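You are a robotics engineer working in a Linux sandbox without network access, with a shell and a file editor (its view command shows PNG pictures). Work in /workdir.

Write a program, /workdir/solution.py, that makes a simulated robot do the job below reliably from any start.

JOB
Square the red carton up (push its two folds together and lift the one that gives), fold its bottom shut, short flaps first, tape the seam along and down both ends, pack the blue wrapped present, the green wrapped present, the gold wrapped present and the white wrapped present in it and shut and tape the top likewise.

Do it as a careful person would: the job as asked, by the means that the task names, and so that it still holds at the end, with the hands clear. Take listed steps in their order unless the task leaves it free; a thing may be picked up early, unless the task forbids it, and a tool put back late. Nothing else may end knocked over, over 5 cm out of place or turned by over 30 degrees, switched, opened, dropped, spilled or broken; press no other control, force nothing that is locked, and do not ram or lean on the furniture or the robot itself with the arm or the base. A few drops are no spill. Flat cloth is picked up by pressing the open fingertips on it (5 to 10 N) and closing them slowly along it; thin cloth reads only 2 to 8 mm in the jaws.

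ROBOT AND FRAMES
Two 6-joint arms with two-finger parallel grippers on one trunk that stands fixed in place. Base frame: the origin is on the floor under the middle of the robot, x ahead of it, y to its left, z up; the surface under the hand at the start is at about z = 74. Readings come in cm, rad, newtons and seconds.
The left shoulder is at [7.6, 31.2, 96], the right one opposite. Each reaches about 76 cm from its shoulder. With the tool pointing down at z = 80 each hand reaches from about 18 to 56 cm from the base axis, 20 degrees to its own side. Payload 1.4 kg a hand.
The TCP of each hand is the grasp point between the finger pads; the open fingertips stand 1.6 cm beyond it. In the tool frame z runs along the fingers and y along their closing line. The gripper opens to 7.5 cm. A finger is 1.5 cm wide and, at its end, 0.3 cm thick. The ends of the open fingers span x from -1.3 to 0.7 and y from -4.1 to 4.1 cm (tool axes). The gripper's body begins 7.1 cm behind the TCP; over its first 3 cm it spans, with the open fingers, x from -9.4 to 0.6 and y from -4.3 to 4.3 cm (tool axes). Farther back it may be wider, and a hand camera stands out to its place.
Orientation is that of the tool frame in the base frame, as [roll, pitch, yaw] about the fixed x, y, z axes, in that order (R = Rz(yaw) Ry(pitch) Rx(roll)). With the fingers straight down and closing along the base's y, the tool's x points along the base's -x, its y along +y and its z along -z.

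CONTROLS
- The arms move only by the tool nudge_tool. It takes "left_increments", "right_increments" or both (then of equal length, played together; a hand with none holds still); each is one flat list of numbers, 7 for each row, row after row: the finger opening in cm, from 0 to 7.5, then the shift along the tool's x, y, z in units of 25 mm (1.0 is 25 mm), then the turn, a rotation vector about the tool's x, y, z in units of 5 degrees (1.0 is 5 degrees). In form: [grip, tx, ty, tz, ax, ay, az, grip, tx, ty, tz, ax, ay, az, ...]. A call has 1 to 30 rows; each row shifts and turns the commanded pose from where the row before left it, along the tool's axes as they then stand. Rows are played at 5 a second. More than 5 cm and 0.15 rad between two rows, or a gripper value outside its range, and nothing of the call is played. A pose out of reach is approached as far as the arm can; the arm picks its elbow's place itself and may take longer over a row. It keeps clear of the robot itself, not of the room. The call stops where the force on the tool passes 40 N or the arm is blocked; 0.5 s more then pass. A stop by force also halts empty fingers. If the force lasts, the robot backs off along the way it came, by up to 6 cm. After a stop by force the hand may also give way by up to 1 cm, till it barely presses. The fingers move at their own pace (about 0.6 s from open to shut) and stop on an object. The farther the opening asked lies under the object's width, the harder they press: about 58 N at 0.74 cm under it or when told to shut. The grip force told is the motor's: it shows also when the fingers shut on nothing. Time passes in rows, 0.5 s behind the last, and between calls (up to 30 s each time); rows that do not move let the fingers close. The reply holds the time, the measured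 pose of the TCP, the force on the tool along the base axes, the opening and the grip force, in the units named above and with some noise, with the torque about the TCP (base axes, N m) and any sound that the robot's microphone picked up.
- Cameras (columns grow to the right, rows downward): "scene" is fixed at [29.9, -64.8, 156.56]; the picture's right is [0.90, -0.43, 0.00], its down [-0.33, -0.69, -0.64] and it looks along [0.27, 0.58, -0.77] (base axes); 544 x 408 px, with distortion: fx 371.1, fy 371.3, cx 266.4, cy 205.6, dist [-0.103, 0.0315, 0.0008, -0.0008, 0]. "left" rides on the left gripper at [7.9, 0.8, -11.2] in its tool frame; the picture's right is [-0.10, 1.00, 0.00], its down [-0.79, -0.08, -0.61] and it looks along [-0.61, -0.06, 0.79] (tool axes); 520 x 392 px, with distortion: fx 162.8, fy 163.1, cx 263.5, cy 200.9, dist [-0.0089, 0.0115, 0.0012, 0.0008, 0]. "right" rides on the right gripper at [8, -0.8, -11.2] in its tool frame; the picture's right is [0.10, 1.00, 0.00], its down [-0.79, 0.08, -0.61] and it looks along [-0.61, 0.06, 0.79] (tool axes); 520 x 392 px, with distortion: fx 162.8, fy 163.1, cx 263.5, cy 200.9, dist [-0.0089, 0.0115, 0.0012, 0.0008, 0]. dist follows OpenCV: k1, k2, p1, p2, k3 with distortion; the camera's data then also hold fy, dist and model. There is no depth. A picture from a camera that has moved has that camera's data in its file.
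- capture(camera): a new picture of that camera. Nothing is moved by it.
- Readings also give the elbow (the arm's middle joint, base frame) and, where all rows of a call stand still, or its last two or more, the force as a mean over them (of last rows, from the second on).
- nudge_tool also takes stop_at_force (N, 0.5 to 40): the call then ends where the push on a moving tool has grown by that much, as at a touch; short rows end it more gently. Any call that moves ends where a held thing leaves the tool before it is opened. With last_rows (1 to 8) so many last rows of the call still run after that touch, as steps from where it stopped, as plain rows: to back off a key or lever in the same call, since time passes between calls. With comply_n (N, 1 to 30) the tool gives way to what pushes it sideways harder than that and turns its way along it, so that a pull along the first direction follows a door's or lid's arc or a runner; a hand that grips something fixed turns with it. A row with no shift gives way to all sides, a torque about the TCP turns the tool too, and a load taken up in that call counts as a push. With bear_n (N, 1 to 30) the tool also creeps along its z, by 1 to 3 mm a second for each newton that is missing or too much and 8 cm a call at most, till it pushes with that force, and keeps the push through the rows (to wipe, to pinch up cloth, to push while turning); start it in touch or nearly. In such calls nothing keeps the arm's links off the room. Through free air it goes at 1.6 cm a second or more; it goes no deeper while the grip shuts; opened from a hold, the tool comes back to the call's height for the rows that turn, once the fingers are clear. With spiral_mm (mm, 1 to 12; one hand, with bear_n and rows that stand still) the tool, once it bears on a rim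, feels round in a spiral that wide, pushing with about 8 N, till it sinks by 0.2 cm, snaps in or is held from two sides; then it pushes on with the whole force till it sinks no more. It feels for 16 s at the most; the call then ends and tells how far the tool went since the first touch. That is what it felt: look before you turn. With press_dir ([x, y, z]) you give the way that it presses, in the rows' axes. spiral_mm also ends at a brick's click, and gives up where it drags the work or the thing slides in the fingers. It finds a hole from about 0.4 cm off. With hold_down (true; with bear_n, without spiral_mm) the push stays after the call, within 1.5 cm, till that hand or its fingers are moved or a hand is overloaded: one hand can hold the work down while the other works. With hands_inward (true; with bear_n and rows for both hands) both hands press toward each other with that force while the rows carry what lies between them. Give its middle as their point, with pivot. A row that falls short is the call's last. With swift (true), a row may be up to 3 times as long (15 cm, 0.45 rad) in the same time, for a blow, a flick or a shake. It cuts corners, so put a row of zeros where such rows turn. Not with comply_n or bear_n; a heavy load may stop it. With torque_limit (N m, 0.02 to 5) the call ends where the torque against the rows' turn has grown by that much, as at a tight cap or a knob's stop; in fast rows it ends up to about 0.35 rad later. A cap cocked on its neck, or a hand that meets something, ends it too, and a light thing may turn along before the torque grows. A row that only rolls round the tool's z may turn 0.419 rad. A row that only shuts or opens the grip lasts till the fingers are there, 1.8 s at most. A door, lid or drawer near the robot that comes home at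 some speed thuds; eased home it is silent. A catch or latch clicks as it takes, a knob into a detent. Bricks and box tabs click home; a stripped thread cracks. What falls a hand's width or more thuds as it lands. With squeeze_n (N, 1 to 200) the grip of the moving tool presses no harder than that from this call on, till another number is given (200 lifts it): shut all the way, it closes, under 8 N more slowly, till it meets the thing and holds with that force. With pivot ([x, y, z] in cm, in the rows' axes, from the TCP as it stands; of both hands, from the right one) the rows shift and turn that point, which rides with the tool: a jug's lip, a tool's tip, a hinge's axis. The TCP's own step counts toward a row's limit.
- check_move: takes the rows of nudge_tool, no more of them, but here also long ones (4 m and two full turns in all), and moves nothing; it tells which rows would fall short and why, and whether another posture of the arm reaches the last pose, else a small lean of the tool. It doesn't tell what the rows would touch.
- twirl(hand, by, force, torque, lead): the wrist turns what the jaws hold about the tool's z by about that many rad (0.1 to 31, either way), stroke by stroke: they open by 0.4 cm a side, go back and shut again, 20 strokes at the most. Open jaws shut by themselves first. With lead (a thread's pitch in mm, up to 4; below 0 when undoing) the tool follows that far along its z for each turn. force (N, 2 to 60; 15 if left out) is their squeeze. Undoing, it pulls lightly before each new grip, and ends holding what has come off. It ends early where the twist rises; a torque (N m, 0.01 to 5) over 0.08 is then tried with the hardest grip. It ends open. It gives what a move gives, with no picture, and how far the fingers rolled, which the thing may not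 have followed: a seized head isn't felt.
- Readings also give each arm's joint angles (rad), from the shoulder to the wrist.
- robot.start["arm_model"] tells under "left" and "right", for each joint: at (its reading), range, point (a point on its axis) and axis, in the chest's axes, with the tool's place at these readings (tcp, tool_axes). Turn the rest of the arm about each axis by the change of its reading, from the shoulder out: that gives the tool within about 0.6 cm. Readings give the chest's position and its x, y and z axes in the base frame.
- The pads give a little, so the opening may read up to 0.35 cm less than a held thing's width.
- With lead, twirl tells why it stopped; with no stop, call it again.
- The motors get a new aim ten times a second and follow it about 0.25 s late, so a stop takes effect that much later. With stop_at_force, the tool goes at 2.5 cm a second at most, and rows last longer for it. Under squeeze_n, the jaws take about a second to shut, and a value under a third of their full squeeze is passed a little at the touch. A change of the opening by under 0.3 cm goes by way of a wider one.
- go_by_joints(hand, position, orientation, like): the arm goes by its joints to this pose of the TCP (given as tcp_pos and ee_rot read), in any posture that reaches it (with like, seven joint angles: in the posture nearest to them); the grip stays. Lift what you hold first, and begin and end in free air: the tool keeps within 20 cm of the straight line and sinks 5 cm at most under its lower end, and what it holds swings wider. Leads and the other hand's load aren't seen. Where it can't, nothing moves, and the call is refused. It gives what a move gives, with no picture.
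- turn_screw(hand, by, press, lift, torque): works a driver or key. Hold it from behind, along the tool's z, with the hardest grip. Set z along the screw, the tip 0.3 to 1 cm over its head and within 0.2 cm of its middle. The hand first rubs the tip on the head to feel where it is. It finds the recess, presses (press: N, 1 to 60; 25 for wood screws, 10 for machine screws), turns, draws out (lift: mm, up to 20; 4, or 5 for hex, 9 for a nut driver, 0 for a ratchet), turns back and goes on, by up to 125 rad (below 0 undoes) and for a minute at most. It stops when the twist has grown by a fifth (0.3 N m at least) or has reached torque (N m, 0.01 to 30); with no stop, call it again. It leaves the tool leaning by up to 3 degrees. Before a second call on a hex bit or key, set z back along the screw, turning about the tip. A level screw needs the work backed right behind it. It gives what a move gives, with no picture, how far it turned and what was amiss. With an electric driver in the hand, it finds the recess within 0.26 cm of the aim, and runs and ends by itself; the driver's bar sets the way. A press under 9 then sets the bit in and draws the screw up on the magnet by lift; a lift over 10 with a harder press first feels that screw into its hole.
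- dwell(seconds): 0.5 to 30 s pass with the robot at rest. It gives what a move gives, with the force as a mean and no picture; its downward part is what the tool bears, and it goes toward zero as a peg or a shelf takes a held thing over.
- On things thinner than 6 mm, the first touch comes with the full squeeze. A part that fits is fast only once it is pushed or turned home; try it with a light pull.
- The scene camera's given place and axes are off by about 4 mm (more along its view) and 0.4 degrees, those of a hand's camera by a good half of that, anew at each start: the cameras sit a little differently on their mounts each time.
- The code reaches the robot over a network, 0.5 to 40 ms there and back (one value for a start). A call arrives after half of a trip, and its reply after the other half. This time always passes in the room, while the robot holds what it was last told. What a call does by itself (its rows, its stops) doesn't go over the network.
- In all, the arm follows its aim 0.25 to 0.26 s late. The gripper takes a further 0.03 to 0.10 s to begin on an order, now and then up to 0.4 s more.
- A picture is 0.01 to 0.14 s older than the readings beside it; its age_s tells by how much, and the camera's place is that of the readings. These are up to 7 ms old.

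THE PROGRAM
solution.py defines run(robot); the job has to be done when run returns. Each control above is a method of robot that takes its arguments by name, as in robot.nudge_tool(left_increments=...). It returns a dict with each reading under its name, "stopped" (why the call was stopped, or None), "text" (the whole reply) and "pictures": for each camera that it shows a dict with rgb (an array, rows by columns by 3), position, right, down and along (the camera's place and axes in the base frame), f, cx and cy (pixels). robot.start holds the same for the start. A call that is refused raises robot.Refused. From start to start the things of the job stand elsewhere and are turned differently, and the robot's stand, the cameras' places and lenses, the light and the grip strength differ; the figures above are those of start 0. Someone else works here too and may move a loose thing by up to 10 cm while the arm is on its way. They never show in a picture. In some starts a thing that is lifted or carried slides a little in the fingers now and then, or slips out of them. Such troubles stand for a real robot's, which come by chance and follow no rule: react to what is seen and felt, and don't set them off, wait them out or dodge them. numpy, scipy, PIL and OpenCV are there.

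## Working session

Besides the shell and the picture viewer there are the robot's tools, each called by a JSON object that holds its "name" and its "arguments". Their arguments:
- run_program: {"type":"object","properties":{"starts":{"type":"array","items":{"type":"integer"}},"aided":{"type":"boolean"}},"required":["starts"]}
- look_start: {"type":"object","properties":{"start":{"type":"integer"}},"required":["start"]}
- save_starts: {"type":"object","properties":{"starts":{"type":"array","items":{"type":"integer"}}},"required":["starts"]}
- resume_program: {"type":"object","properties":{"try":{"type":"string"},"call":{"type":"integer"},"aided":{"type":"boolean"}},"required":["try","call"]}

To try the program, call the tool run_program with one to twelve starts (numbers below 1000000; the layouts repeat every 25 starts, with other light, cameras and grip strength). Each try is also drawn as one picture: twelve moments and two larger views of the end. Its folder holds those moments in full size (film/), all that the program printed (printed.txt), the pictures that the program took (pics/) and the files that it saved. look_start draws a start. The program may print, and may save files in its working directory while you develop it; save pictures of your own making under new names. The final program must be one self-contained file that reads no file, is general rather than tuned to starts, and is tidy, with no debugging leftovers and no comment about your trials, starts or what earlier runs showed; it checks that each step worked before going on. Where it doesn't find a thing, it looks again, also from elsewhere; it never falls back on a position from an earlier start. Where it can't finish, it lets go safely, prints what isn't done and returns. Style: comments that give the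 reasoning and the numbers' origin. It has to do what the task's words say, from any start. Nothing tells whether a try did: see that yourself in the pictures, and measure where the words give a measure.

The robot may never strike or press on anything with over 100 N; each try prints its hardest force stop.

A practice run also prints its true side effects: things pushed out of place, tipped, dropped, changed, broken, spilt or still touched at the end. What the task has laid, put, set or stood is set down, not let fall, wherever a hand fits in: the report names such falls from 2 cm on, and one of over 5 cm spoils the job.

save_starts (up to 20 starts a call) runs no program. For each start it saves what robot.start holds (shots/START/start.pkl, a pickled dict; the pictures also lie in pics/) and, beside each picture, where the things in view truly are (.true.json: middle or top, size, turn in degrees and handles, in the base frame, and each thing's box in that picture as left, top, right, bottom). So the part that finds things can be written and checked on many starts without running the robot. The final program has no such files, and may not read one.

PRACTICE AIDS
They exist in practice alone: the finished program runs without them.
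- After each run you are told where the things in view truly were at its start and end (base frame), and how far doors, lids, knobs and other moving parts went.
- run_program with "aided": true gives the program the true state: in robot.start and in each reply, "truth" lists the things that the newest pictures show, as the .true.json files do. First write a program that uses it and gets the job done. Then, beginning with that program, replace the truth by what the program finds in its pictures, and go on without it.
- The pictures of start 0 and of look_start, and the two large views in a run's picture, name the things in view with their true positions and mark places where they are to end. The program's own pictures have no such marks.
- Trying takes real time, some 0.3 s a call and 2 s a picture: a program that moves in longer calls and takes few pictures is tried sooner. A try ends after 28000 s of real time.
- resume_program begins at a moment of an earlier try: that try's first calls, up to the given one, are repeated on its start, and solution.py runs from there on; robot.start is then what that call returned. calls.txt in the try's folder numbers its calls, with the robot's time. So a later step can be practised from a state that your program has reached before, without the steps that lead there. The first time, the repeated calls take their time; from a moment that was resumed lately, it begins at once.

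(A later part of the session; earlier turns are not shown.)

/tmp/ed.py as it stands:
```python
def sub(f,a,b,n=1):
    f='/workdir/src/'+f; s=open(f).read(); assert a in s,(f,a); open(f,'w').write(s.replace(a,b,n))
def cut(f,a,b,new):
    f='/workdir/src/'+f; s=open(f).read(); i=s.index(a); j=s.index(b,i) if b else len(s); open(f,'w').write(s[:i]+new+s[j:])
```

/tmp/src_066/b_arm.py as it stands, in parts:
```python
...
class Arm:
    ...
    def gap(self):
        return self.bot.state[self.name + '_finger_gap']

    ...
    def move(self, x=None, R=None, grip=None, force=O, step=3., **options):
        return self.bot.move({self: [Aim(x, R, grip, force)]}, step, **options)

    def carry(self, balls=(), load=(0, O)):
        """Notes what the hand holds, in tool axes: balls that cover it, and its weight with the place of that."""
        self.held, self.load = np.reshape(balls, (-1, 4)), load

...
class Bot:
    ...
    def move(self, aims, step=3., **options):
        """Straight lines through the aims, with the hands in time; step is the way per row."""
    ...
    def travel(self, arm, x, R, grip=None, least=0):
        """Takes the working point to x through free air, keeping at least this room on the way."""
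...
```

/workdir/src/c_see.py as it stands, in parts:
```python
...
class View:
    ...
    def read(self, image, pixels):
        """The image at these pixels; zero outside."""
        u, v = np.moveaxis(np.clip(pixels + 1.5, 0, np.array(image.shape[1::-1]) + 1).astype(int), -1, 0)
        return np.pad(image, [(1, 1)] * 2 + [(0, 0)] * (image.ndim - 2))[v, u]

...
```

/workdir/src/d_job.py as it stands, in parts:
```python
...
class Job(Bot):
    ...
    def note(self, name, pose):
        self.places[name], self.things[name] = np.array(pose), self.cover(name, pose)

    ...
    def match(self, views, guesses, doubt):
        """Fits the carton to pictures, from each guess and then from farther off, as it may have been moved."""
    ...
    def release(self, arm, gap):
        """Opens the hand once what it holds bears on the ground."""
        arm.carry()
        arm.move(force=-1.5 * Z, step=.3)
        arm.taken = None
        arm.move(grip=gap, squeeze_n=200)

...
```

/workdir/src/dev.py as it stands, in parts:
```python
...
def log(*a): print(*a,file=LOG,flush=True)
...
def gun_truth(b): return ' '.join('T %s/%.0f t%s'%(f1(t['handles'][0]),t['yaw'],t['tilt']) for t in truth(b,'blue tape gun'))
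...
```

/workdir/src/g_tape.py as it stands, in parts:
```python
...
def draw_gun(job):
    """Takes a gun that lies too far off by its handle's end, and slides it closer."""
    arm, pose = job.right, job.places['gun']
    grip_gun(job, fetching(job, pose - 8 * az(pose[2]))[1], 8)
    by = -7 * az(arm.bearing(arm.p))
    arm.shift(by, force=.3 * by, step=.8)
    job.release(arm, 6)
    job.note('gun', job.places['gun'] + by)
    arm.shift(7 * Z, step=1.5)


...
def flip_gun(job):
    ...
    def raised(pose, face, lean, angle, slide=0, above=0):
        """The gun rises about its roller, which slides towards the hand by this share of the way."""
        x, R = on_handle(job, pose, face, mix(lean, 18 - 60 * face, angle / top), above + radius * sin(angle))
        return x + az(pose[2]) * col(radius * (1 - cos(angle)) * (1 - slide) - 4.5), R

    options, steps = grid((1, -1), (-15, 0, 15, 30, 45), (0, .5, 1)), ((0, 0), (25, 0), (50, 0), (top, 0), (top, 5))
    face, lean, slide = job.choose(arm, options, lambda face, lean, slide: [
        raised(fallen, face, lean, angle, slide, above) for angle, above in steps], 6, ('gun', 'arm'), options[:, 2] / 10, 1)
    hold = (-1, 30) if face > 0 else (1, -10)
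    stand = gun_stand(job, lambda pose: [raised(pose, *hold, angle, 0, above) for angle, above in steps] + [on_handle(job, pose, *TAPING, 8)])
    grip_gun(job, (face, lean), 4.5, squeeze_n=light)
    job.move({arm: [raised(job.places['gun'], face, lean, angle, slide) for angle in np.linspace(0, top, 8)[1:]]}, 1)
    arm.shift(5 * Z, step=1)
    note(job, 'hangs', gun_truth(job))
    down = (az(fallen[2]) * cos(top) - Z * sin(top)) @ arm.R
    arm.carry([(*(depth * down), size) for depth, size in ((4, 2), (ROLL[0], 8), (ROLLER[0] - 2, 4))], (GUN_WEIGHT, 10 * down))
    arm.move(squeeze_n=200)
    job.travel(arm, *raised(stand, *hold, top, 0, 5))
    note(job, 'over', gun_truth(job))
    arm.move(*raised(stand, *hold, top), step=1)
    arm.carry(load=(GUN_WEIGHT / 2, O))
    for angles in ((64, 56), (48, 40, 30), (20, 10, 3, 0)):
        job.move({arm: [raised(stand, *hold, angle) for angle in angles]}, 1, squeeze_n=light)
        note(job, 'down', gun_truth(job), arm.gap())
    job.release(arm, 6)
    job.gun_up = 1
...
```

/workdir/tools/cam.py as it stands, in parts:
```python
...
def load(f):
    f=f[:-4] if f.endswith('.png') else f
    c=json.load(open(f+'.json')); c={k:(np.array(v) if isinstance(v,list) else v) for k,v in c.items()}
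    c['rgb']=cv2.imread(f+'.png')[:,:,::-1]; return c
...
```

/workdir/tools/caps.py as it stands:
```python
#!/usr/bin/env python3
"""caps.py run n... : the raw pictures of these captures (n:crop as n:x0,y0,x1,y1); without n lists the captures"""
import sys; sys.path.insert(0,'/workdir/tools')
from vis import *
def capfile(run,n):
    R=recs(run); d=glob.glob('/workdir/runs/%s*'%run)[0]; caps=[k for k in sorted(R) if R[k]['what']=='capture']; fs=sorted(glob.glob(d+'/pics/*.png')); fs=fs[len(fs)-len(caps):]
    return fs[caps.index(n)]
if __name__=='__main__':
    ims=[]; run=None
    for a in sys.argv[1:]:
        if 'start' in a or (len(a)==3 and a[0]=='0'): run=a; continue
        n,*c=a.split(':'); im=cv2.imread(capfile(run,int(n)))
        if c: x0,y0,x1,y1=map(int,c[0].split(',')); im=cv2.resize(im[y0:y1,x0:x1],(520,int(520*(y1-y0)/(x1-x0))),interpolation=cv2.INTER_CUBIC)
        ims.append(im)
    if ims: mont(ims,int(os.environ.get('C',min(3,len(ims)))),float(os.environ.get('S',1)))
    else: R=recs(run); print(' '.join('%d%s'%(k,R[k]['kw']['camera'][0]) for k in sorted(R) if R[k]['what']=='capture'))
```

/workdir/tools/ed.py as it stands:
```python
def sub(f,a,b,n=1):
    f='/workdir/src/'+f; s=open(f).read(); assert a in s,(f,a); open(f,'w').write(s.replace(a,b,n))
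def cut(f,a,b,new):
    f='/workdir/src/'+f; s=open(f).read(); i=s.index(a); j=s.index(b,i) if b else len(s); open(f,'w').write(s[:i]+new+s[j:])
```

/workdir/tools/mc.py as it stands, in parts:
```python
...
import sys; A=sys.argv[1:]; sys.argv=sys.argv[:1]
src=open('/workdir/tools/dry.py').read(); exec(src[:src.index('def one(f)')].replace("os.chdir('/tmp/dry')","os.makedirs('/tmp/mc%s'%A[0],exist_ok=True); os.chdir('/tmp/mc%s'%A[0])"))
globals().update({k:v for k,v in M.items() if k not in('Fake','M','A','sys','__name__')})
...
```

{"name": "resume_program", "arguments": {"try": "066_start124", "call": 263, "aided": true}}

```text
start 124: the program ran to its end; ended at 550 s after 33 calls; force stops 0; side effects: none; picture: runs/069_start124/film.png
truly, at the start (base frame, cm): red carton middle [40.3, -21.3, 74.2], turned -77.0 degrees; wrapped present middle [34.2, -1.0, 75.9], turned 21.0 degrees; red carton inside top [36.0, -22.3, 82.3], turned -77.0 degrees; wrapped present middle [40.0, 11.4, 76.0], turned 12.0 degrees; wrapped present middle [50.2, 1.0, 75.7], turned -18.0 degrees; wrapped present middle [59.9, 5.1, 76.0], turned -115.0 degrees; red carton left bottom flap middle [31.2, -20.3, 74.8], turned to 0.0 degrees (shut 90.0, open 0.0); red carton front bottom flap middle [31.4, -23.3, 74.2], turned to 0.0 degrees (shut 90.0, open 0.0); red carton left wall middle [39.7, -18.3, 74.8], turned to 2.0 degrees (shut 90.0, open 0.0); red carton back bottom flap middle [35.0, -38.9, 75.1], turned to 0.0 degrees (shut 90.0, open 0.0); red carton left top flap middle [48.2, -16.4, 74.8], turned to 0.0 degrees (shut 90.0, open 0.0); red carton back wall middle [43.9, -36.9, 75.1], turned to 178.0 degrees (shut 90.0, open 0.0); red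 carton front top flap middle [49.3, -19.2, 74.2], turned to 0.0 degrees (shut 90.0, open 0.0); red carton back top flap middle [52.8, -34.8, 75.1], turned to 0.0 degrees (shut 90.0, open 0.0); kettle switch middle [63.8, 46.3, 85.8], turned to 0.0 degrees (shut 0.0, open 14.0)
truly, at the end (base frame, cm): red carton middle [45.4, -5.9, 87.1], turned 145.0 degrees; wrapped present middle [30.2, 3.8, 75.9], turned 44.0 degrees; red carton inside top [40.7, -12.6, 91.6], turned 145.0 degrees; wrapped present middle [40.0, 11.4, 76.0], turned 12.0 degrees; wrapped present middle [30.7, 13.3, 75.7], turned 60.0 degrees; wrapped present middle [53.8, 11.0, 76.0], turned -135.0 degrees; red carton right bottom flap middle [35.2, -8.5, 91.8], turned to 90.0 degrees (shut 90.0, open 0.0); red carton back bottom flap middle [38.7, -16.3, 92.2], turned to 90.2 degrees (shut 90.0, open 0.0); red carton back wall middle [36.4, -19.6, 87.1], turned to 88.1 degrees (shut 90.0, open 0.0); red carton right wall middle [31.8, -6.3, 87.1], turned to 91.9 degrees (shut 90.0, open 0.0); red carton front bottom flap middle [43.0, -9.2, 92.2], turned to 90.3 degrees (shut 90.0, open 0.0); red carton left bottom flap middle [46.6, -17.0, 91.8], turned to 90.0 degrees (shut 90.0, open 0.0); red carton left wall middle [50.0, -19.2, 87.1], turned to 91.9 degrees (shut 90.0, open 0.0); red carton right top flap middle [31.8, -6.3, 78.4], turned to -0.1 degrees (shut 90.0, open 0.0); red carton back top flap middle [36.4, -19.5, 78.0], turned to 0.6 degrees (shut 90.0, open 0.0); red carton front top flap middle [45.3, -6.0, 78.0], turned to 1.5 degrees (shut 90.0, open 0.0)
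truly, parts that move: red carton left bottom flap turns from 90 (shut) to 0 (open) degrees: 0 at the start, 0 to 90 on the way, 90 at the end; red carton front bottom flap turns from 90 (shut) to 0 (open) degrees: 0 at the start, 0 to 90.3 on the way, 90.3 at the end; red carton left wall turns from 90 (shut) to 0 (open) degrees: 2 at the start, 2 to 91.9 on the way, 91.9 at the end; red carton back bottom flap turns from 90 (shut) to 0 (open) degrees: 0 at the start, 0 to 90.2 on the way, 90.2 at the end; red carton left top flap turns from 90 (shut) to 0 (open) degrees: 0 at the start, 0 to 0.9 on the way, 0.9 at the end; red carton back wall turns from 90 (shut) to 0 (open) degrees: 178 at the start, 88.1 to 178 on the way, 88.1 at the end; red carton front top flap turns from 90 (shut) to 0 (open) degrees: 0 at the start, 0 to 1.5 on the way, 1.5 at the end; red carton back top flap turns from 90 (shut) to 0 (open) degrees: 0 at the start, 0 to 0.6 on the way, 0.6 at the end
```

```bash
cd /workdir && cut -c1-120 runs/069_start124/log.txt | tail -16; for s in 125 131; do grep -n "tape along\|tape down\|RETRY\|snap" runs/066_start$s/log.txt | cut -c1-150; done
```

```text
282 down T 47.9,-63.9,98.4/3 t81 2.2 T -/145 r- 
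283 down T 44.2,-69.0,95.9/-68 t91 2.36 T -/145 r- 
   !! 284 ['stopped in row 16 (right hand): the arm was blocked; the commanded pose is now the measured one']
284 down T 51.7,-65.1,76.1/-110 t175 3.53 T -/145 r- 
   !! 285 ['stopped in row 1 (right hand): the held thing left the tool; the commanded pose is now the measured one']
   find gun 27.9,-71.0,-41.8 0.03
   find gun 40.0,-72.8,-22.6 0.28
   pick hover right 1.00 [66.]
   find gun 51.3,-64.7,-127.0 0.35
   find gun 52.2,-65.1,-105.0 0.97
   find gun 42.4,-12.5,89.7 0.00
   find gun 75.4,-32.9,-78.9 0.11
296 see 40.3,-12.6,87.0/-35 r92 f90,90,90,90 q0.72 l -0.8,1.0,-0.8,-0.8,3.6,2.8 r -0.4,0.3,-0.8,2.0,2.3,1.1 T 40.9,-12.8
   tape along the seam 33 33
   tape down the end 5 5
== turn2a 296 t550
178:   !! 224 ['heard: snap']
183:   tape along the seam 37 37
184:   tape down the end 5 5
386:   !! 570 ['heard: snap, rip']
435:   !! 614 ['heard: snap']
440:   tape along the seam 58 61
441:   tape down the end 0 5
442:629 RETRY the tape does not run down the end ['tape1888', 'check_tape1864'] T 42.8,-13.1,79.2/147 r- bt90 ft90 lt90 rt90
461:   !! 664 ['heard: rip, snap, rip']
509:   !! 704 ['heard: snap, rip']
512:   !! 706 ['heard: snap']
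515:   tape along the seam 58 58
516:   tape down the end 5 5
178:   !! 242 ['heard: snap']
183:   tape along the seam 33 33
184:   tape down the end 5 5
195:282 RETRY the carton did not turn ['tip2272', 'turn_over1387'] T 44.2,-12.1,87.1/169 r91 bb90 fb90 lb90 rb90
371:   !! 574 ['heard: snap, rip']
416:   !! 612 ['heard: snap, rip']
420:   !! 617 ['heard: snap']
422:   tape along the seam 40 42
423:   tape down the end 3 5
424:627 RETRY the tape does not run down the end ['tape1888', 'check_tape1864'] T 44.2,-13.4,79.2/147 r91 bt90 ft90 lt90 rt90
430:644 RETRY the gun has slipped from the hand ['tape1886', 'run_tape1797', 'travel409', 'play309'] T 44.2,-13.4,79.2/147 r91 bt90 ft90 lt90 rt90
452:   !! 682 ['heard: rip, snap, rip']
504:   !! 724 ['heard: snap, rip']
507:   !! 726 ['heard: snap']
510:   tape along the seam 42 42
511:   tape down the end 5 5
```

```bash
cd /workdir; cut -c1-130 runs/069_start124/log.txt | sed -n '5,22p'; python3 - <<'E'
import pickle
R=pickle.load(open('runs/069_start124/rec.pkl','rb'))
for r in R:
    if 275<=r['n']<=286:
        print(r['n'],r['what'][:3],r['right_tcp_pos'],r['right_ee_rot'],r['right_finger_gap'],r['right_gripper_force'],[ [t[k] for k in t if k in('centre','yaw','tilt','handles')] for t in r.get('truth',[]) if t['name']=='blue tape gun'])
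E
```

```text
   find gun 42.8,-12.3,-109.0 0.02
   find gun 49.6,-49.3,100.8 1.00
   pick flip_gun right 0.93 [  1. -15.   1.]
   pick gun_stand right 0.99 [ 35.43 -68.    20.  ]
   pick grip_gun right 1.00 [0.]
   find gun 49.6,-49.5,101.8 0.19
   find gun 49.7,-49.8,104.2 0.43
   pick hover right 1.00 [66.]
   find gun 41.3,-17.6,-125.6 0.02
   find gun 49.6,-49.6,102.3 0.98
   find gun 49.8,-51.0,89.5 0.24
   find gun 49.2,-47.6,104.9 0.76
276 took gun gap 2.20 49.6,-49.6,102.3 T 50.4,-50.0,76.1/102 t176 T 40.9,-12.8,87.1/145 r92 bb90 fb90 lb90
278 hangs T 49.7,-50.3,103.1/109 t111 T 40.9,-12.8,87.1/145 r92 bb90 fb90 lb90 rb90
280 over T 53.2,-62.2,104.7/19 t73 T -/145 r- 
282 down T 47.9,-63.9,98.4/3 t81 2.2 T -/145 r- 
283 down T 44.2,-69.0,95.9/-68 t91 2.36 T -/145 r- 
   !! 284 ['stopped in row 16 (right hand): the arm was blocked; the commanded pose is now the measured one']
275 nud [50.23, -50.11, 77.38] [3.11, 0.311, 1.77] 5.97 0.0 [[[50.4, -40.4, 76.7], 103.0, 176, [[50.8, -49.9, 76.1]]]]
276 nud [50.36, -50.14, 77.17] [3.103, 0.312, 1.763] 2.2 8.5 [[[50.2, -40.5, 76.7], 102.0, 176, [[50.4, -50.0, 76.1]]]]
277 nud [49.5, -49.62, 98.64] [-3.12, 0.733, 1.787] 2.17 11.8 [[[49.9, -46.5, 88.6], 111.0, 113, [[49.5, -50.3, 97.3]]]]
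278 nud [49.58, -49.69, 104.44] [-3.141, 0.742, 1.772] 2.2 12.5 [[[50.3, -46.8, 94.3], 109.0, 111, [[49.7, -50.3, 103.1]]]]
279 nud [50.03, -49.91, 105.35] [3.101, 0.772, 1.74] 2.17 58.7 [[[51.0, -47.4, 95.1], 105.0, 109, [[50.1, -50.7, 103.9]]]]
280 nud [51.64, -62.73, 105.78] [-2.869, 1.35, -2.548] 2.17 59.3 [[[55.2, -59.7, 95.7], 19.0, 73, [[53.2, -62.2, 104.7]]]]
281 nud [51.73, -62.68, 101.38] [-2.822, 1.351, -2.498] 2.17 58.6 [[[55.3, -59.7, 91.4], 17.0, 73, [[53.2, -62.2, 100.3]]]]
282 nud [46.36, -64.98, 99.23] [-2.843, 1.19, -2.501] 2.2 13.4 [[[48.9, -62.2, 89.1], 3.0, 81, [[47.9, -63.9, 98.4]]]]
283 nud [42.32, -70.34, 96.5] [-2.527, 0.908, -2.224] 2.36 15.1 [[[44.9, -70.7, 86.5], -68.0, 91, [[44.2, -69.0, 95.9]]]]
284 nud [45.16, -71.28, 88.63] [-2.541, 0.695, -2.215] 3.53 0.0 [[[46.9, -73.3, 76.8], -110.0, 175, [[51.7, -65.1, 76.1]]]]
285 nud [44.9, -71.23, 88.12] [-2.571, 0.682, -2.248] 2.36 0.0 [[[49.0, -72.8, 76.7], -108.0, 176, [[53.5, -64.5, 76.1]]]]
286 nud [44.82, -71.35, 88.22] [-2.569, 0.683, -2.25] 6.04 0.1 [[[49.0, -72.8, 76.7], -108.0, 176, [[53.5, -64.5, 76.1]]]]
```

```bash
cd /workdir && python3 - <<'E'
import sys; sys.path.insert(0,'/workdir/tools')
from ed import *
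sub('g_tape.py',"18 - 60 * face, angle / top)","18 - 60 * face, angle / 45)")
sub('g_tape.py',"[raised(pose, *hold, angle, 0, above) for angle, above in steps]","[raised(pose, *hold, angle, .5, above) for angle, above in steps]")
cut('g_tape.py',"    job.travel(arm, *raised(stand, *hold, top, 0, 5))","    job.release(arm, 6)\n    job.gun_up","""    job.travel(arm, *raised(stand, *hold, top, .5, 5))
    note(job, 'over', gun_truth(job))
    arm.carry()
    arm.move(*raised(stand, *hold, top, .5, -1), step=1)
    note(job, 'touch', gun_truth(job))
    for angles in ((64, 56), (48, 40, 30), (20, 10, 3, 0)):
        job.move({arm: [raised(stand, *hold, angle, .5) for angle in angles]}, 1, squeeze_n=light)
        note(job, 'down', gun_truth(job), arm.gap())
""")
E
tools/mk.sh 900_flip:tape
```

```text
900_flip:tape dry ok sim 38 cpu 1.3
####  900_flip:tape
   pick flip_gun right 0.88 [  1. -15.   1.]
   pick gun_stand right 0.88 [ 35.43 -66.    20.  ]
   pick grip_gun right 1.00 [0.]
```

{"name": "resume_program", "arguments": {"try": "066_start124", "call": 263, "aided": true}}

```text
start 124: the program ran to its end; ended at 541 s after 30 calls; force stops 0; side effects: none; picture: runs/070_start124/film.png
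truly, at the start (base frame, cm): red carton middle [40.3, -21.3, 74.2], turned -77.0 degrees; wrapped present middle [34.2, -1.0, 75.9], turned 21.0 degrees; red carton inside top [36.0, -22.3, 82.3], turned -77.0 degrees; wrapped present middle [40.0, 11.4, 76.0], turned 12.0 degrees; wrapped present middle [50.2, 1.0, 75.7], turned -18.0 degrees; wrapped present middle [59.9, 5.1, 76.0], turned -115.0 degrees; red carton left bottom flap middle [31.2, -20.3, 74.8], turned to 0.0 degrees (shut 90.0, open 0.0); red carton front bottom flap middle [31.4, -23.3, 74.2], turned to 0.0 degrees (shut 90.0, open 0.0); red carton left wall middle [39.7, -18.3, 74.8], turned to 2.0 degrees (shut 90.0, open 0.0); red carton back bottom flap middle [35.0, -38.9, 75.1], turned to 0.0 degrees (shut 90.0, open 0.0); red carton left top flap middle [48.2, -16.4, 74.8], turned to 0.0 degrees (shut 90.0, open 0.0); red carton back wall middle [43.9, -36.9, 75.1], turned to 178.0 degrees (shut 90.0, open 0.0); red carton front top flap middle [49.3, -19.2, 74.2], turned to 0.0 degrees (shut 90.0, open 0.0); red carton back top flap middle [52.8, -34.8, 75.1], turned to 0.0 degrees (shut 90.0, open 0.0); kettle switch middle [63.8, 46.3, 85.8], turned to 0.0 degrees (shut 0.0, open 14.0)
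truly, at the end (base frame, cm): red carton middle [45.4, -5.9, 87.1], turned 145.0 degrees; wrapped present middle [30.2, 3.8, 75.9], turned 44.0 degrees; red carton inside top [40.7, -12.6, 91.6], turned 145.0 degrees; wrapped present middle [40.0, 11.4, 76.0], turned 12.0 degrees; wrapped present middle [30.7, 13.3, 75.7], turned 60.0 degrees; wrapped present middle [53.8, 11.0, 76.0], turned -135.0 degrees; red carton right bottom flap middle [35.2, -8.5, 91.8], turned to 90.0 degrees (shut 90.0, open 0.0); red carton back bottom flap middle [38.7, -16.3, 92.2], turned to 90.2 degrees (shut 90.0, open 0.0); red carton back wall middle [36.4, -19.6, 87.1], turned to 88.1 degrees (shut 90.0, open 0.0); red carton right wall middle [31.8, -6.3, 87.1], turned to 91.9 degrees (shut 90.0, open 0.0); red carton front bottom flap middle [43.0, -9.2, 92.2], turned to 90.3 degrees (shut 90.0, open 0.0); red carton left bottom flap middle [46.6, -17.0, 91.8], turned to 90.0 degrees (shut 90.0, open 0.0); red carton left wall middle [50.0, -19.2, 87.1], turned to 91.9 degrees (shut 90.0, open 0.0); red carton right top flap middle [31.8, -6.3, 78.4], turned to -0.1 degrees (shut 90.0, open 0.0); red carton back top flap middle [36.4, -19.5, 78.0], turned to 0.6 degrees (shut 90.0, open 0.0); red carton front top flap middle [45.3, -6.0, 78.0], turned to 1.5 degrees (shut 90.0, open 0.0)
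truly, parts that move: red carton left bottom flap turns from 90 (shut) to 0 (open) degrees: 0 at the start, 0 to 90 on the way, 90 at the end; red carton front bottom flap turns from 90 (shut) to 0 (open) degrees: 0 at the start, 0 to 90.3 on the way, 90.3 at the end; red carton left wall turns from 90 (shut) to 0 (open) degrees: 2 at the start, 2 to 91.9 on the way, 91.9 at the end; red carton back bottom flap turns from 90 (shut) to 0 (open) degrees: 0 at the start, 0 to 90.2 on the way, 90.2 at the end; red carton left top flap turns from 90 (shut) to 0 (open) degrees: 0 at the start, 0 to 0.9 on the way, 0.9 at the end; red carton back wall turns from 90 (shut) to 0 (open) degrees: 178 at the start, 88.1 to 178 on the way, 88.1 at the end; red carton front top flap turns from 90 (shut) to 0 (open) degrees: 0 at the start, 0 to 1.5 on the way, 1.5 at the end; red carton back top flap turns from 90 (shut) to 0 (open) degrees: 0 at the start, 0 to 0.6 on the way, 0.6 at the end
```

```bash
cd /workdir && cut -c1-120 runs/070_start124/log.txt | tail -17
```

```text
   find gun 41.8,-17.4,-128.9 0.02
   find gun 49.6,-49.6,103.0 0.98
   find gun 49.8,-51.0,89.5 0.24
   find gun 49.2,-47.1,103.7 0.74
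276 took gun gap 2.20 49.6,-49.6,103.0 T 50.4,-50.0,76.2/102 t177 T 40.9,-12.8,87.1/145 r92 bb90 fb90 lb90
278 hangs T 49.7,-50.1,103.0/110 t111 T 40.9,-12.8,87.1/145 r92 bb90 fb90 lb90 rb90
280 over T 45.0,-63.1,104.3/22 t74 T -/145 r- 
281 touch T 44.9,-63.5,98.2/19 t75 T -/145 r- 
282 down T 42.5,-63.8,97.8/16 t72 2.2 T -/145 r- 
283 down T 38.8,-66.4,89.6/15 t34 2.2 T -/145 r- 
284 down T 36.9,-66.0,76.9/19 t0 2.2 T -/145 r- 
   find gun 36.0,-66.3,18.9 0.86
   find gun 42.9,-63.4,31.2 0.19
293 see 40.3,-12.6,87.0/-36 r92 f90,90,90,90 q0.69 l -0.8,1.0,-0.8,-0.8,3.7,2.8 r -0.4,0.3,-0.7,2.2,2.3,1.1 T 40.9,-12.8
   tape along the seam 33 33
   tape down the end 5 5
== turn2a 293 t541
```

```bash
cd /workdir && sed -n '372,442p' runs/066_start125/log.txt | cut -c1-112 | grep -v "heard: rip'\]"; echo; grep -c "snap, rip" runs/066_start*/log.txt runs/063_start*/log.txt | tr '\n' ' ' | sed 's/runs\///g; s/\/log.txt//g'
```

```text
   pick flatten left 1.00 [-30.  60.]
557 see 43.4,-13.1,79.2/-34 r89 f53,85,52,85 q0.74 l 0.1,-0.4,0.3,-1.5,-0.7,2.8 T 42.8,-13.1,79.2/147 r91 bt53 f
558 flatten -7.4,0.1,5.8 0.4,-1.2,-1.5 T 42.8,-13.1,79.2/147 r91 bt53 ft53 lt88 rt88
559 flatten -7.5,0.1,3.8 0.6,-1.0,-2.8 T 42.8,-13.1,79.2/147 r91 bt54 ft56 lt88 rt88
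560 flatten -7.7,0.0,2.2 0.6,-0.2,-6.8 T 42.8,-13.1,79.2/147 r91 bt72 ft67 lt89 rt89
561 flatten -7.8,0.1,0.4 0.1,-0.2,-11.9 T 42.8,-13.1,79.2/147 r91 bt90 ft87 lt90 rt90
562 flatten -7.9,0.4,0.2 0.2,-0.9,-16.6 T 42.8,-13.1,79.2/147 r91 bt90 ft87 lt90 rt90
564 see 43.4,-12.8,79.2/-34 r89 f90,90,90,90 q0.85 l 0.1,-0.8,0.4,-2.0,-1.3,2.7 T 42.8,-13.1,79.2/147 r91 bt90 f
565 aim 14.8 2.0 g74 at 14.5,-0.4,1.9 F 0.5,1.1,-0.3 T h-0.4 c0.2 C -0.4,-0.6,-0.0
566 aim 14.8 -5.0 g74 at 14.7,-0.2,-4.8 F 0.7,2.1,-1.6 T h-0.2 c0.4 C -0.4,-0.6,-0.0
567 aim 12.6 -5.0 g74 at 12.7,-0.3,-5.4 F -1.2,1.1,-0.5 T h-0.2 c0.3 C -0.4,-0.6,-0.0
568 aim 12.7 -5.0 g74 at 12.4,-0.2,-5.4 F -2.8,1.6,-0.9 T h-0.2 c0.3 C -0.4,-0.6,-0.0
569 aim 12.4 -5.0 g74 at 12.2,-0.2,-5.4 F -4.7,2.3,-1.3 T h-0.2 c0.3 C -0.4,-0.6,-0.0
   !! 570 ['heard: snap, rip']
570 aim 12.2 -3.8 g74 at 12.1,-0.2,-4.6 F -5.3,1.6,-0.3 T h0.1 c0.4 C -0.4,-0.6,-0.0
571 aim 12.1 -2.6 g74 at 12.1,0.2,-3.3 F -5.4,1.0,-0.1 T h0.4 c0.7 C -0.4,-0.6,-0.0
572 aim 12.1 -1.4 g74 at 12.1,0.1,-2.1 F -5.5,0.9,0.0 T h0.3 c0.7 C -0.4,-0.6,-0.0
573 aim 12.1 -1.0 g74 at 12.4,0.2,-1.7 F -2.9,0.2,0.6 T h0.3 c0.8 C -0.4,-0.6,-0.0
574 aim 12.4 -0.4 g74 at 12.5,0.3,-0.9 F -2.1,0.3,0.3 T h0.3 c0.8 C -0.4,-0.6,-0.0
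575 aim 12.4 0.0 g74 at 12.5,0.1,-0.6 F -2.2,0.1,0.5 T h0.2 c0.7 C -0.4,-0.6,-0.0
576 aim 12.4 0.4 g74 at 12.5,0.1,-0.1 F -2.2,0.3,0.5 T h0.2 c0.7 C -0.4,-0.6,-0.0
577 aim 12.4 0.8 g74 at 12.3,0.1,0.4 F -2.0,0.4,0.0 T h0.0 c0.6 C -0.4,-0.6,-0.0
578 aim 12.4 1.2 g74 at 12.1,0.1,0.8 F -1.8,0.4,-0.0 T h0.1 c0.7 C -0.4,-0.6,-0.0
579 aim 12.4 1.6 g74 at 11.7,0.1,1.1 F -1.6,-0.2,0.2 T h0.0 c0.7 C -0.4,-0.6,-0.0
580 aim 12.4 2.0 g74 at 11.5,0.2,1.5 F -1.6,-0.6,0.6 T h0.1 c0.7 C -0.4,-0.6,-0.0
581 aim 12.4 2.4 g74 at 11.2,0.2,1.8 F -1.4,-0.9,0.8 T h0.0 c0.7 C -0.4,-0.6,-0.0
582 aim 12.4 2.8 g74 at 10.4,0.1,2.1 F -0.8,-1.0,0.6 T h0.0 c0.8 C -0.4,-0.6,-0.0
583 aim 10.2 1.4 g74 at 9.1,0.4,1.9 F 0.4,0.8,-2.7 T h-0.1 c0.8 C -0.4,-0.6,-0.0
584 aim 10.2 1.9 g74 at 9.0,-0.0,1.5 F -0.0,-1.3,-5.2 T h-0.1 c0.7 C -0.4,-0.6,-0.0
585 aim 9.0 1.5 g74 at 8.5,-0.2,1.5 F -0.1,-0.1,-6.1 T h-0.5 c0.3 C -0.4,-0.6,-0.0
586 aim 7.5 1.5 g74 at 7.5,-0.3,1.5 F -0.5,0.1,-5.8 T h-0.4 c0.3 C -0.4,-0.6,-0.0
587 aim 6.0 1.5 g74 at 6.0,-0.1,1.5 F -0.4,0.3,-6.1 T h-0.2 c0.4 C -0.4,-0.6,-0.0
   pick hold_aside left 1.00 [ -5. -80.  46.]
592 aim 3.5 1.5 g66 at 3.3,-0.1,1.5 F 0.1,1.2,-7.1 T h-0.2 c0.5 C -0.4,-0.6,-0.0
593 aim 1.0 1.5 g62 at 1.0,0.0,1.5 F -0.2,0.4,-6.2 T h-0.1 c0.5 C -0.4,-0.6,-0.0
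594 aim -1.5 1.5 g57 at -1.6,0.0,1.5 F 0.3,0.8,-6.7 T h-0.1 c0.5 C -0.4,-0.6,-0.0
595 aim -4.0 1.5 g53 at -4.4,-0.0,1.4 F 1.3,2.5,-8.1 T h-0.1 c0.5 C -0.4,-0.6,-0.0
596 aim -6.5 1.4 g48 at -6.9,0.0,1.4 F 1.8,2.8,-8.3 T h-0.2 c0.5 C -0.4,-0.6,-0.0
597 aim -9.0 1.4 g44 at -9.2,0.1,1.3 F 0.1,0.8,-5.9 T h-0.3 c0.4 C -0.4,-0.6,-0.0
598 aim -9.8 1.3 g42 at -9.8,0.0,1.4 F 1.0,1.2,-2.9 T h-0.2 c0.5 C -0.4,-0.6,-0.0
599 aim -10.3 1.3 g42 at -10.3,-0.0,1.4 F 0.9,1.1,-3.0 T h-0.2 c0.4 C -0.4,-0.6,-0.0
600 aim -10.8 1.3 g42 at -10.6,-0.1,1.4 F 0.1,0.3,-2.4 T h-0.4 c0.3 C -0.4,-0.6,-0.0
601 aim -11.3 1.3 g42 at -11.0,-0.1,1.4 F -0.3,-0.1,-2.3 T h-0.2 c0.4 C -0.4,-0.6,-0.0
602 aim -11.8 1.3 g42 at -12.3,0.1,0.8 F 1.7,1.5,-2.7 T h-0.2 c0.6 C -0.4,-0.6,-0.0
603 aim -12.3 1.3 g42 at -13.0,-0.4,0.2 F 1.5,1.6,-1.4 T h-0.3 c0.3 C -0.4,-0.6,-0.0
604 aim -12.8 1.3 g42 at -13.3,-0.5,-0.2 F 0.3,0.3,0.3 T h-0.3 c0.4 C -0.4,-0.6,-0.0
605 aim -12.6 -1.7 g42 at -12.8,0.6,-1.8 F 3.8,2.2,-1.3 T h0.4 c1.1 C -0.4,-0.6,-0.0
607 aim -12.8 -1.9 g42 at -12.8,0.2,-2.1 F 3.4,-0.6,0.5 T h-0.0 c0.7 C -0.4,-0.6,-0.0
608 aim -12.8 -1.9 g42 at -12.7,0.0,-2.1 F 4.4,-1.0,0.8 T h-0.2 c0.6 C -0.4,-0.6,-0.0
609 aim -12.8 -2.8 g42 at -12.7,-0.1,-3.0 F 5.7,0.5,-0.4 T h-0.3 c0.5 C -0.4,-0.6,-0.0
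610 aim -12.8 -3.7 g42 at -12.8,-0.1,-3.9 F 5.8,1.0,-0.4 T h-0.2 c0.6 C -0.4,-0.6,-0.0
611 aim -12.8 -4.6 g42 at -12.8,-0.1,-4.7 F 6.5,1.8,-1.2 T h-0.2 c0.6 C -0.4,-0.6,-0.0
612 aim -12.8 -5.4 g42 at -12.8,-0.0,-5.5 F 7.2,2.4,-2.0 T h-0.2 c0.6 C -0.4,-0.6,-0.0
613 aim -12.8 -5.4 g46 at -12.8,0.4,-5.4 F 3.7,0.8,-0.8 T h-0.1 c0.7 C -0.4,-0.6,-0.0
   !! 614 ['heard: snap']
614 aim -12.8 -5.4 g50 at -12.9,0.4,-5.2 F 3.0,-0.2,0.1 T h-0.1 c0.7 C -0.4,-0.6,-0.0
615 aim -15.8 -5.0 g50 at -16.0,-0.1,-5.1 F 0.1,-0.2,0.6 T h-0.5 c0.3 C -0.4,-0.6,-0.0
616 aim -16.8 5.0 g50 at -17.0,0.2,4.9 F -0.5,-1.5,1.2 T h-0.3 c0.6 C -0.4,-0.6,-0.0
629 see 43.4,-13.1,79.2/-33 r89 f90,90,90,90 q0.81 l 0.3,-0.3,0.2,-1.5,-2.3,3.0 r 0.3,0.5,-0.0,0.2,-1.4,2.2 T 42
   tape along the seam 58 61
   tape down the end 0 5
629 RETRY the tape does not run down the end ['tape1888', 'check_tape1864'] T 42.8,-13.1,79.2/147 r- bt90 ft90 l

066_start124:0 066_start125:3 066_start126:1 066_start127:1 066_start128:1 066_start129:0 066_start130:1 066_start131:4 066_start132:2 066_start133:2 066_start134:1 066_start135:0 063_start112:1 063_start113:1 063_start114:3 063_start115:2 063_start116:2 063_start117:0 063_start118:0 063_start119:2 063_start120:0 063_start121:1 063_start122:3 063_start123:1 
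```

```bash
cd /workdir && sed -n '404,424p' runs/066_start131/log.txt | cut -c1-112 | grep -v "heard: rip'\]"; python3 tools/caps.py 066_start125 | tr ' ' '\n' | awk '$1+0>560' | tr '\n' ' '; python3 tools/caps.py 066_start131 | tr ' ' '\n' | awk '$1+0>600' | tr '\n' ' '; C=3 python3 tools/caps.py 066_start125 628 629 627:200,130,400,280 066_start131 626 627 625:200,130,400,280
```

```text
600 aim -6.5 1.7 g48 at -6.6,-0.0,1.6 F -0.4,-0.1,-5.8 T h-0.1 c0.0 C 0.6,0.1,-0.0
601 aim -9.0 1.6 g44 at -9.4,-0.0,1.6 F 1.9,2.6,-7.7 T h-0.0 c0.0 C 0.6,0.1,-0.0
602 aim -9.8 1.6 g42 at -9.7,-0.1,1.7 F 1.1,1.3,-3.7 T h0.0 c0.0 C 0.6,0.1,-0.0
603 aim -10.3 1.6 g42 at -10.1,-0.1,1.7 F 0.8,1.0,-3.6 T h-0.0 c-0.0 C 0.6,0.1,-0.0
604 aim -10.8 1.6 g42 at -10.5,-0.2,1.7 F 0.8,1.1,-3.8 T h0.0 c0.0 C 0.6,0.1,-0.0
605 aim -11.3 1.6 g42 at -10.9,-0.0,1.6 F 0.4,0.7,-3.5 T h0.2 c0.2 C 0.6,0.1,-0.0
606 aim -11.8 1.6 g42 at -11.5,0.1,1.7 F 0.2,0.4,-3.0 T h0.2 c0.2 C 0.6,0.1,-0.0
607 aim -12.3 1.6 g42 at -12.6,0.1,1.1 F 2.0,1.7,-3.4 T h0.2 c0.2 C 0.6,0.1,-0.0
608 aim -12.8 1.6 g42 at -13.4,-0.2,0.4 F 1.4,1.0,-1.8 T h0.1 c0.1 C 0.6,0.1,-0.0
609 aim -12.6 -1.7 g42 at -13.1,0.4,-1.8 F 4.4,2.4,-1.8 T h0.4 c0.6 C 0.6,0.1,-0.0
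611 aim -13.1 -1.9 g42 at -13.0,-0.1,-2.0 F 4.5,0.6,-1.0 T h0.2 c0.3 C 0.6,0.1,-0.0
   !! 612 ['heard: snap, rip']
612 aim -13.1 -1.9 g42 at -12.9,-0.2,-2.1 F 5.8,0.4,-0.9 T h0.2 c0.2 C 0.6,0.1,-0.0
613 aim -16.1 -1.5 g42 at -16.0,0.2,-1.5 F 0.9,0.7,-0.9 T h0.1 c0.3 C 0.6,0.1,-0.0
614 aim -17.1 5.0 g42 at -17.2,0.4,4.8 F 0.2,-0.3,-0.4 T h0.5 c0.5 C 0.6,0.1,-0.0
   !! 617 ['heard: snap']
627 see 43.8,-13.2,79.2/-33 r89 f90,90,90,90 q0.76 l -0.4,1.5,-0.6,3.5,2.7,0.1 r -0.8,0.5,-0.1,1.9,0.3,-0.7 T 44
   tape along the seam 40 42
   tape down the end 3 5
627 RETRY the tape does not run down the end ['tape1888', 'check_tape1864'] T 44.2,-13.4,79.2/147 r91 bt90 ft90 
563s 564l 627s 628l 629r 635s 636l 637r 639r 644r 648r 650s 651l 657s 658l 717s 718l 719r 721r 625s 626l 627r 633s 634l 635r 637r 642r 650s 651l 652r 655r 656s 658r 663r 666r 668s 669l 675s 676l 737s 738l 739r 741r 
```

View /workdir/view/a.jpg

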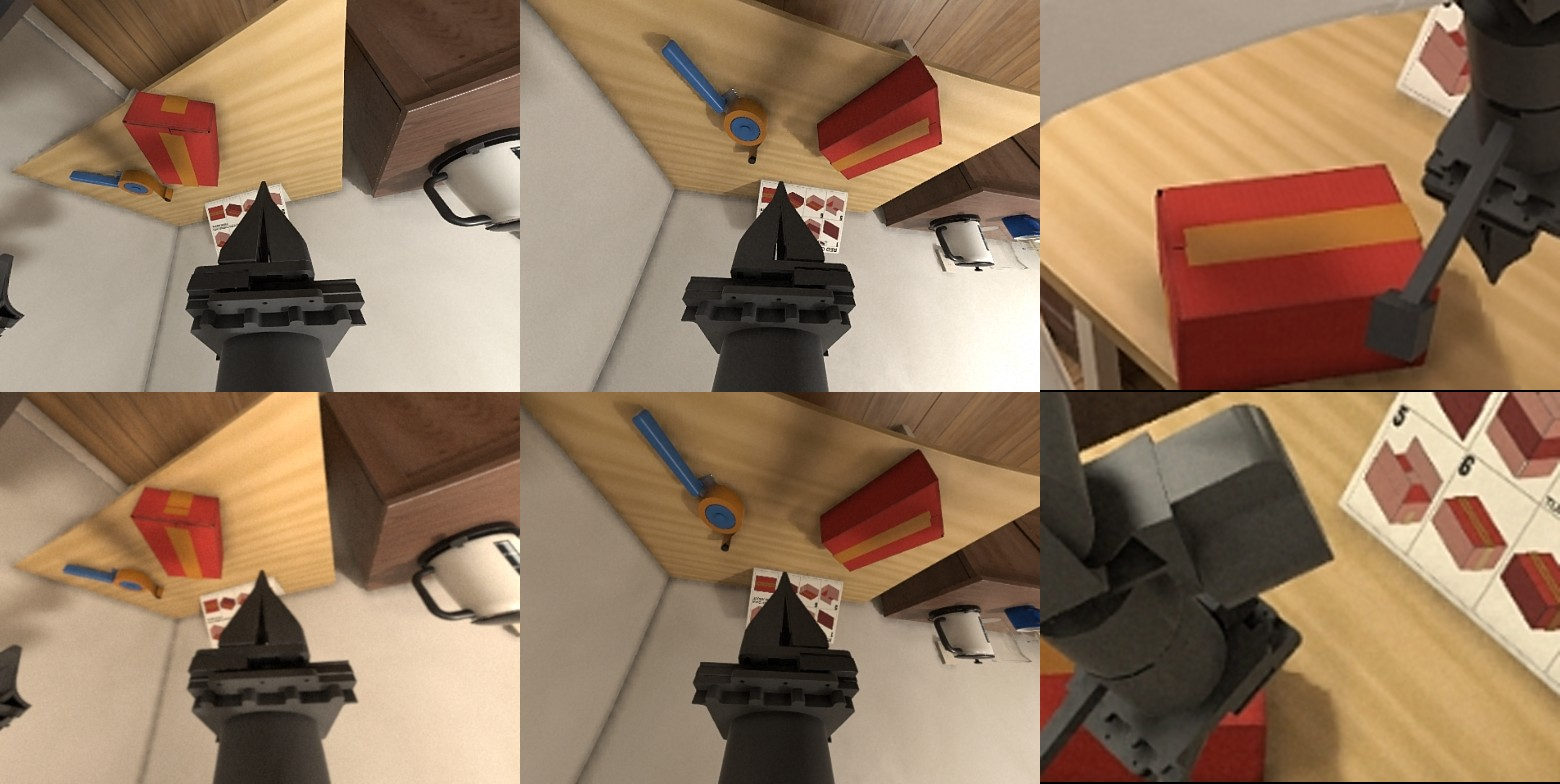

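```bash
cd /workdir && cat > /tmp/sn.py <<'E'
import glob,re,sys
for d in sorted(glob.glob('/workdir/runs/%s_start*'%sys.argv[1])):
    L=open(d+'/log.txt').read().split('\n'); step=''; out=[]; heard={}
    for l in L:
        m=re.match(r"\s+!! (\d+) \['heard: (.*?)'",l)
        if m: heard[m[1]]=m[2]
    cur=None
    for l in L:
        if l.startswith('=='): step=l.split()[1]
        if ' hub ' in l: cur=[step,l.split()[2]]; out.append(cur); prev=None; top=[]
        m=re.match(r'(\d+) aim (\S+) (\S+) g(\d+) at (\S+) F (\S+)',l)
        if m and cur is not None:
            at=[float(v) for v in m[5].split(',')]; F=[float(v) for v in m[6].split(',')]
            if m[2]=='-9.0': cur.append('end(%.1f,%.1f)'%(at[0],at[2]))
            if m[3]=='-1.7': cur.append('wall(%.1f,y%.1f F%.1f)'%(at[0],at[1],F[0]))
            if 'snap' in heard.get(m[1],''): cur.append('%s@%.1f,%.1f g%s'%(heard[m[1]].replace('snap','S').replace('rip','r').replace(', ',''),at[0],at[2],m[4]))
        m=re.match(r'\s+tape down the end (\d+)',l)
        if m: cur.append('=%s'%m[1])
    for c in out: print(d[-12:-9],d[-3:],*c)
E
python3 /tmp/sn.py '06[36]'
```

```text
063 112 tape 0.98 end(-9.7,0.9) wall(-12.2,y-0.2 F4.2) S@-12.4,-4.8 g54 =5
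063 112 tape2 0.98 end(-9.6,1.1) wall(-12.6,y0.3 F4.5) Sr@-12.4,-5.2 g42 S@-17.0,5.1 g42 =5
063 113 tape 0.99 Sr@8.5,1.2 g74 end(-9.2,1.1) wall(-12.3,y0.0 F0.9) S@-12.2,-5.1 g50 =5
063 114 tape 0.98 Sr@8.5,1.1 g74 end(-9.2,1.1) wall(-12.3,y0.2 F1.2) S@-12.2,-5.2 g50 =10
063 114 tape2 0.97 rSr@12.2,-4.3 g74 end(-9.3,1.2) wall(-12.5,y-0.0 F2.5) Sr@-12.4,-5.6 g42 S@-16.7,4.8 g42 =10
063 115 tape 0.99 end(-9.6,1.0) wall(-12.4,y-0.1 F1.6) S@-12.3,-5.2 g50 =5
063 115 tape2 0.92 rSr@12.1,-4.6 g74 end(-9.5,0.8) wall(-12.4,y0.3 F1.8) Sr@-12.2,-5.5 g42 S@-16.6,4.8 g42 =5
063 116 tape 0.99 end(-9.7,1.0) wall(-12.4,y0.1 F2.9) S@-12.4,-5.1 g50 =5
063 116 tape2 0.99 rSr@12.3,-4.1 g74 end(-9.5,1.2) wall(-12.4,y0.2 F2.4) Sr@-12.2,-5.2 g42 S@-16.6,5.1 g42 =5
063 118 tape 0.94 end(-9.4,1.0) wall(-12.0,y-0.3 F1.6) S@-11.9,-5.3 g50 =5
063 119 tape 0.99 end(-9.5,1.2) wall(-12.3,y-0.0 F1.7) S@-12.3,-5.4 g50 =5
063 119 tape2 0.85 Sr@12.0,-3.1 g74 end(-9.8,1.8) wall(-13.0,y0.3 F4.5) Sr@-12.8,-4.6 g42 S@-17.2,5.0 g42 =5
063 121 tape 0.99 end(-9.6,1.2) wall(-12.3,y-0.1 F2.6) S@-12.1,-5.2 g50 =10
063 121 tape2 0.99 end(-9.3,1.1) wall(-12.3,y-0.0 F0.9) Sr@-12.0,-5.3 g42 S@-16.3,5.0 g42 =10
063 122 tape 0.99 Sr@9.0,2.2 g74 end(-9.4,1.8) wall(-12.9,y0.1 F3.0) S@-12.8,-5.4 g50 =5
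063 122 tape2 0.98 rSr@12.2,-4.3 g74 end(-9.4,1.5) wall(-12.7,y0.5 F3.0) Sr@-12.6,-4.8 g42 S@-17.2,4.6 g42 =5
063 123 tape 0.98 end(-9.3,1.3) wall(-12.4,y-0.1 F2.6) S@-12.1,-5.1 g50 =5
063 123 tape2 0.99 end(-9.2,1.3) wall(-12.2,y0.2 F1.9) Sr@-11.9,-5.3 g42 S@-16.2,5.0 g42 =10
066 124 tape 0.98 end(-9.3,1.1) wall(-12.4,y-0.3 F2.3) S@-12.3,-5.3 g50
066 125 tape 0.99 end(-9.3,0.9) wall(-12.5,y-0.1 F2.5) S@-12.8,-5.1 g54 =5
066 125 tape2 0.89 Sr@12.1,-4.6 g74 end(-9.2,1.3) wall(-12.8,y0.6 F3.8) S@-12.9,-5.2 g50 =0
066 125 tape2 0.99 rSr@12.1,-4.3 g74 end(-9.3,1.3) wall(-12.9,y0.6 F4.5) Sr@-12.8,-5.2 g42 S@-16.9,5.1 g42 =5
066 126 tape 0.99 end(-9.3,1.0) wall(-12.5,y0.1 F3.0) S@-12.4,-5.3 g50 =5
066 126 tape2 0.99 end(-9.2,1.0) wall(-12.4,y0.1 F0.9) Sr@-12.3,-5.5 g42 S@-16.4,4.8 g42 =5
066 127 tape 0.98 end(-9.0,1.1) wall(-12.3,y-0.1 F1.5) S@-12.2,-5.2 g50 =9
066 127 tape2 0.98 end(-9.2,1.1) wall(-12.4,y0.5 F1.4) Sr@-12.2,-5.1 g42 S@-16.3,5.1 g42 =10
066 128 tape 0.99
066 128 tape 0.98 end(-9.3,0.8) wall(-12.1,y-0.3 F-0.2) S@-11.9,-5.3 g50 =10
066 128 tape2 0.99 end(-9.1,0.8) wall(-12.1,y-0.2 F-0.7) Sr@-11.8,-5.5 g42 S@-15.8,4.9 g42 =10
066 129 tape 0.92 end(-9.3,0.8) wall(-12.1,y-0.2 F0.6) S@-11.9,-5.5 g50 =10
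066 130 tape 0.99 Sr@7.6,0.6 g74 end(-9.5,0.6) wall(-12.3,y-0.0 F1.6) S@-12.5,-5.3 g54 =5
066 131 tape 0.97 end(-9.4,1.0) wall(-12.4,y-0.1 F2.7) S@-12.4,-5.4 g50 =5
066 131 tape2 0.99 Sr@11.8,-3.1 g74 end(-9.4,1.6) wall(-13.1,y0.4 F4.4) Sr@-12.9,-2.1 g42 =3
066 131 tape2 0.99 rSr@12.0,-4.1 g74 end(-9.0,1.4) wall(-12.8,y0.6 F2.5) Sr@-12.7,-5.4 g42 S@-16.4,5.2 g42 =5
066 132 tape 0.99 Sr@8.5,1.3 g74 end(-9.5,1.3) wall(-12.7,y-0.1 F4.6) S@-12.5,-5.2 g50 =5
066 132 tape2 0.98 end(-9.5,1.3) wall(-12.6,y0.1 F5.4) Sr@-12.4,-5.3 g42 S@-17.1,4.8 g42 =5
066 133 tape 0.98 end(-9.3,1.2) wall(-12.0,y-0.2 F1.0) S@-11.9,-5.3 g50 =5
066 133 tape2 0.99 Sr@12.2,-3.5 g74 end(-9.6,1.5) wall(-12.6,y0.0 F3.5) Sr@-12.4,-4.9 g42 S@-17.1,4.6 g42 =5
066 134 tape 0.93
066 134 tape 0.83 end(-9.6,1.8) wall(-12.9,y0.1 F3.4) S@-12.9,-5.4 g50 =10
066 134 tape2 0.92 end(-9.5,1.2) wall(-12.3,y-0.3 F-1.1) Sr@-12.2,-5.3 g42 S@-16.3,4.5 g42 =10
066 135 tape 0.99 end(-9.7,0.9) wall(-12.1,y-0.2 F3.2) S@-12.2,-4.8 g54 =5
066 135 tape2 0.99 end(-9.7,0.8) wall(-12.2,y-0.1 F2.6) S@-12.1,-4.9 g50 =5
```

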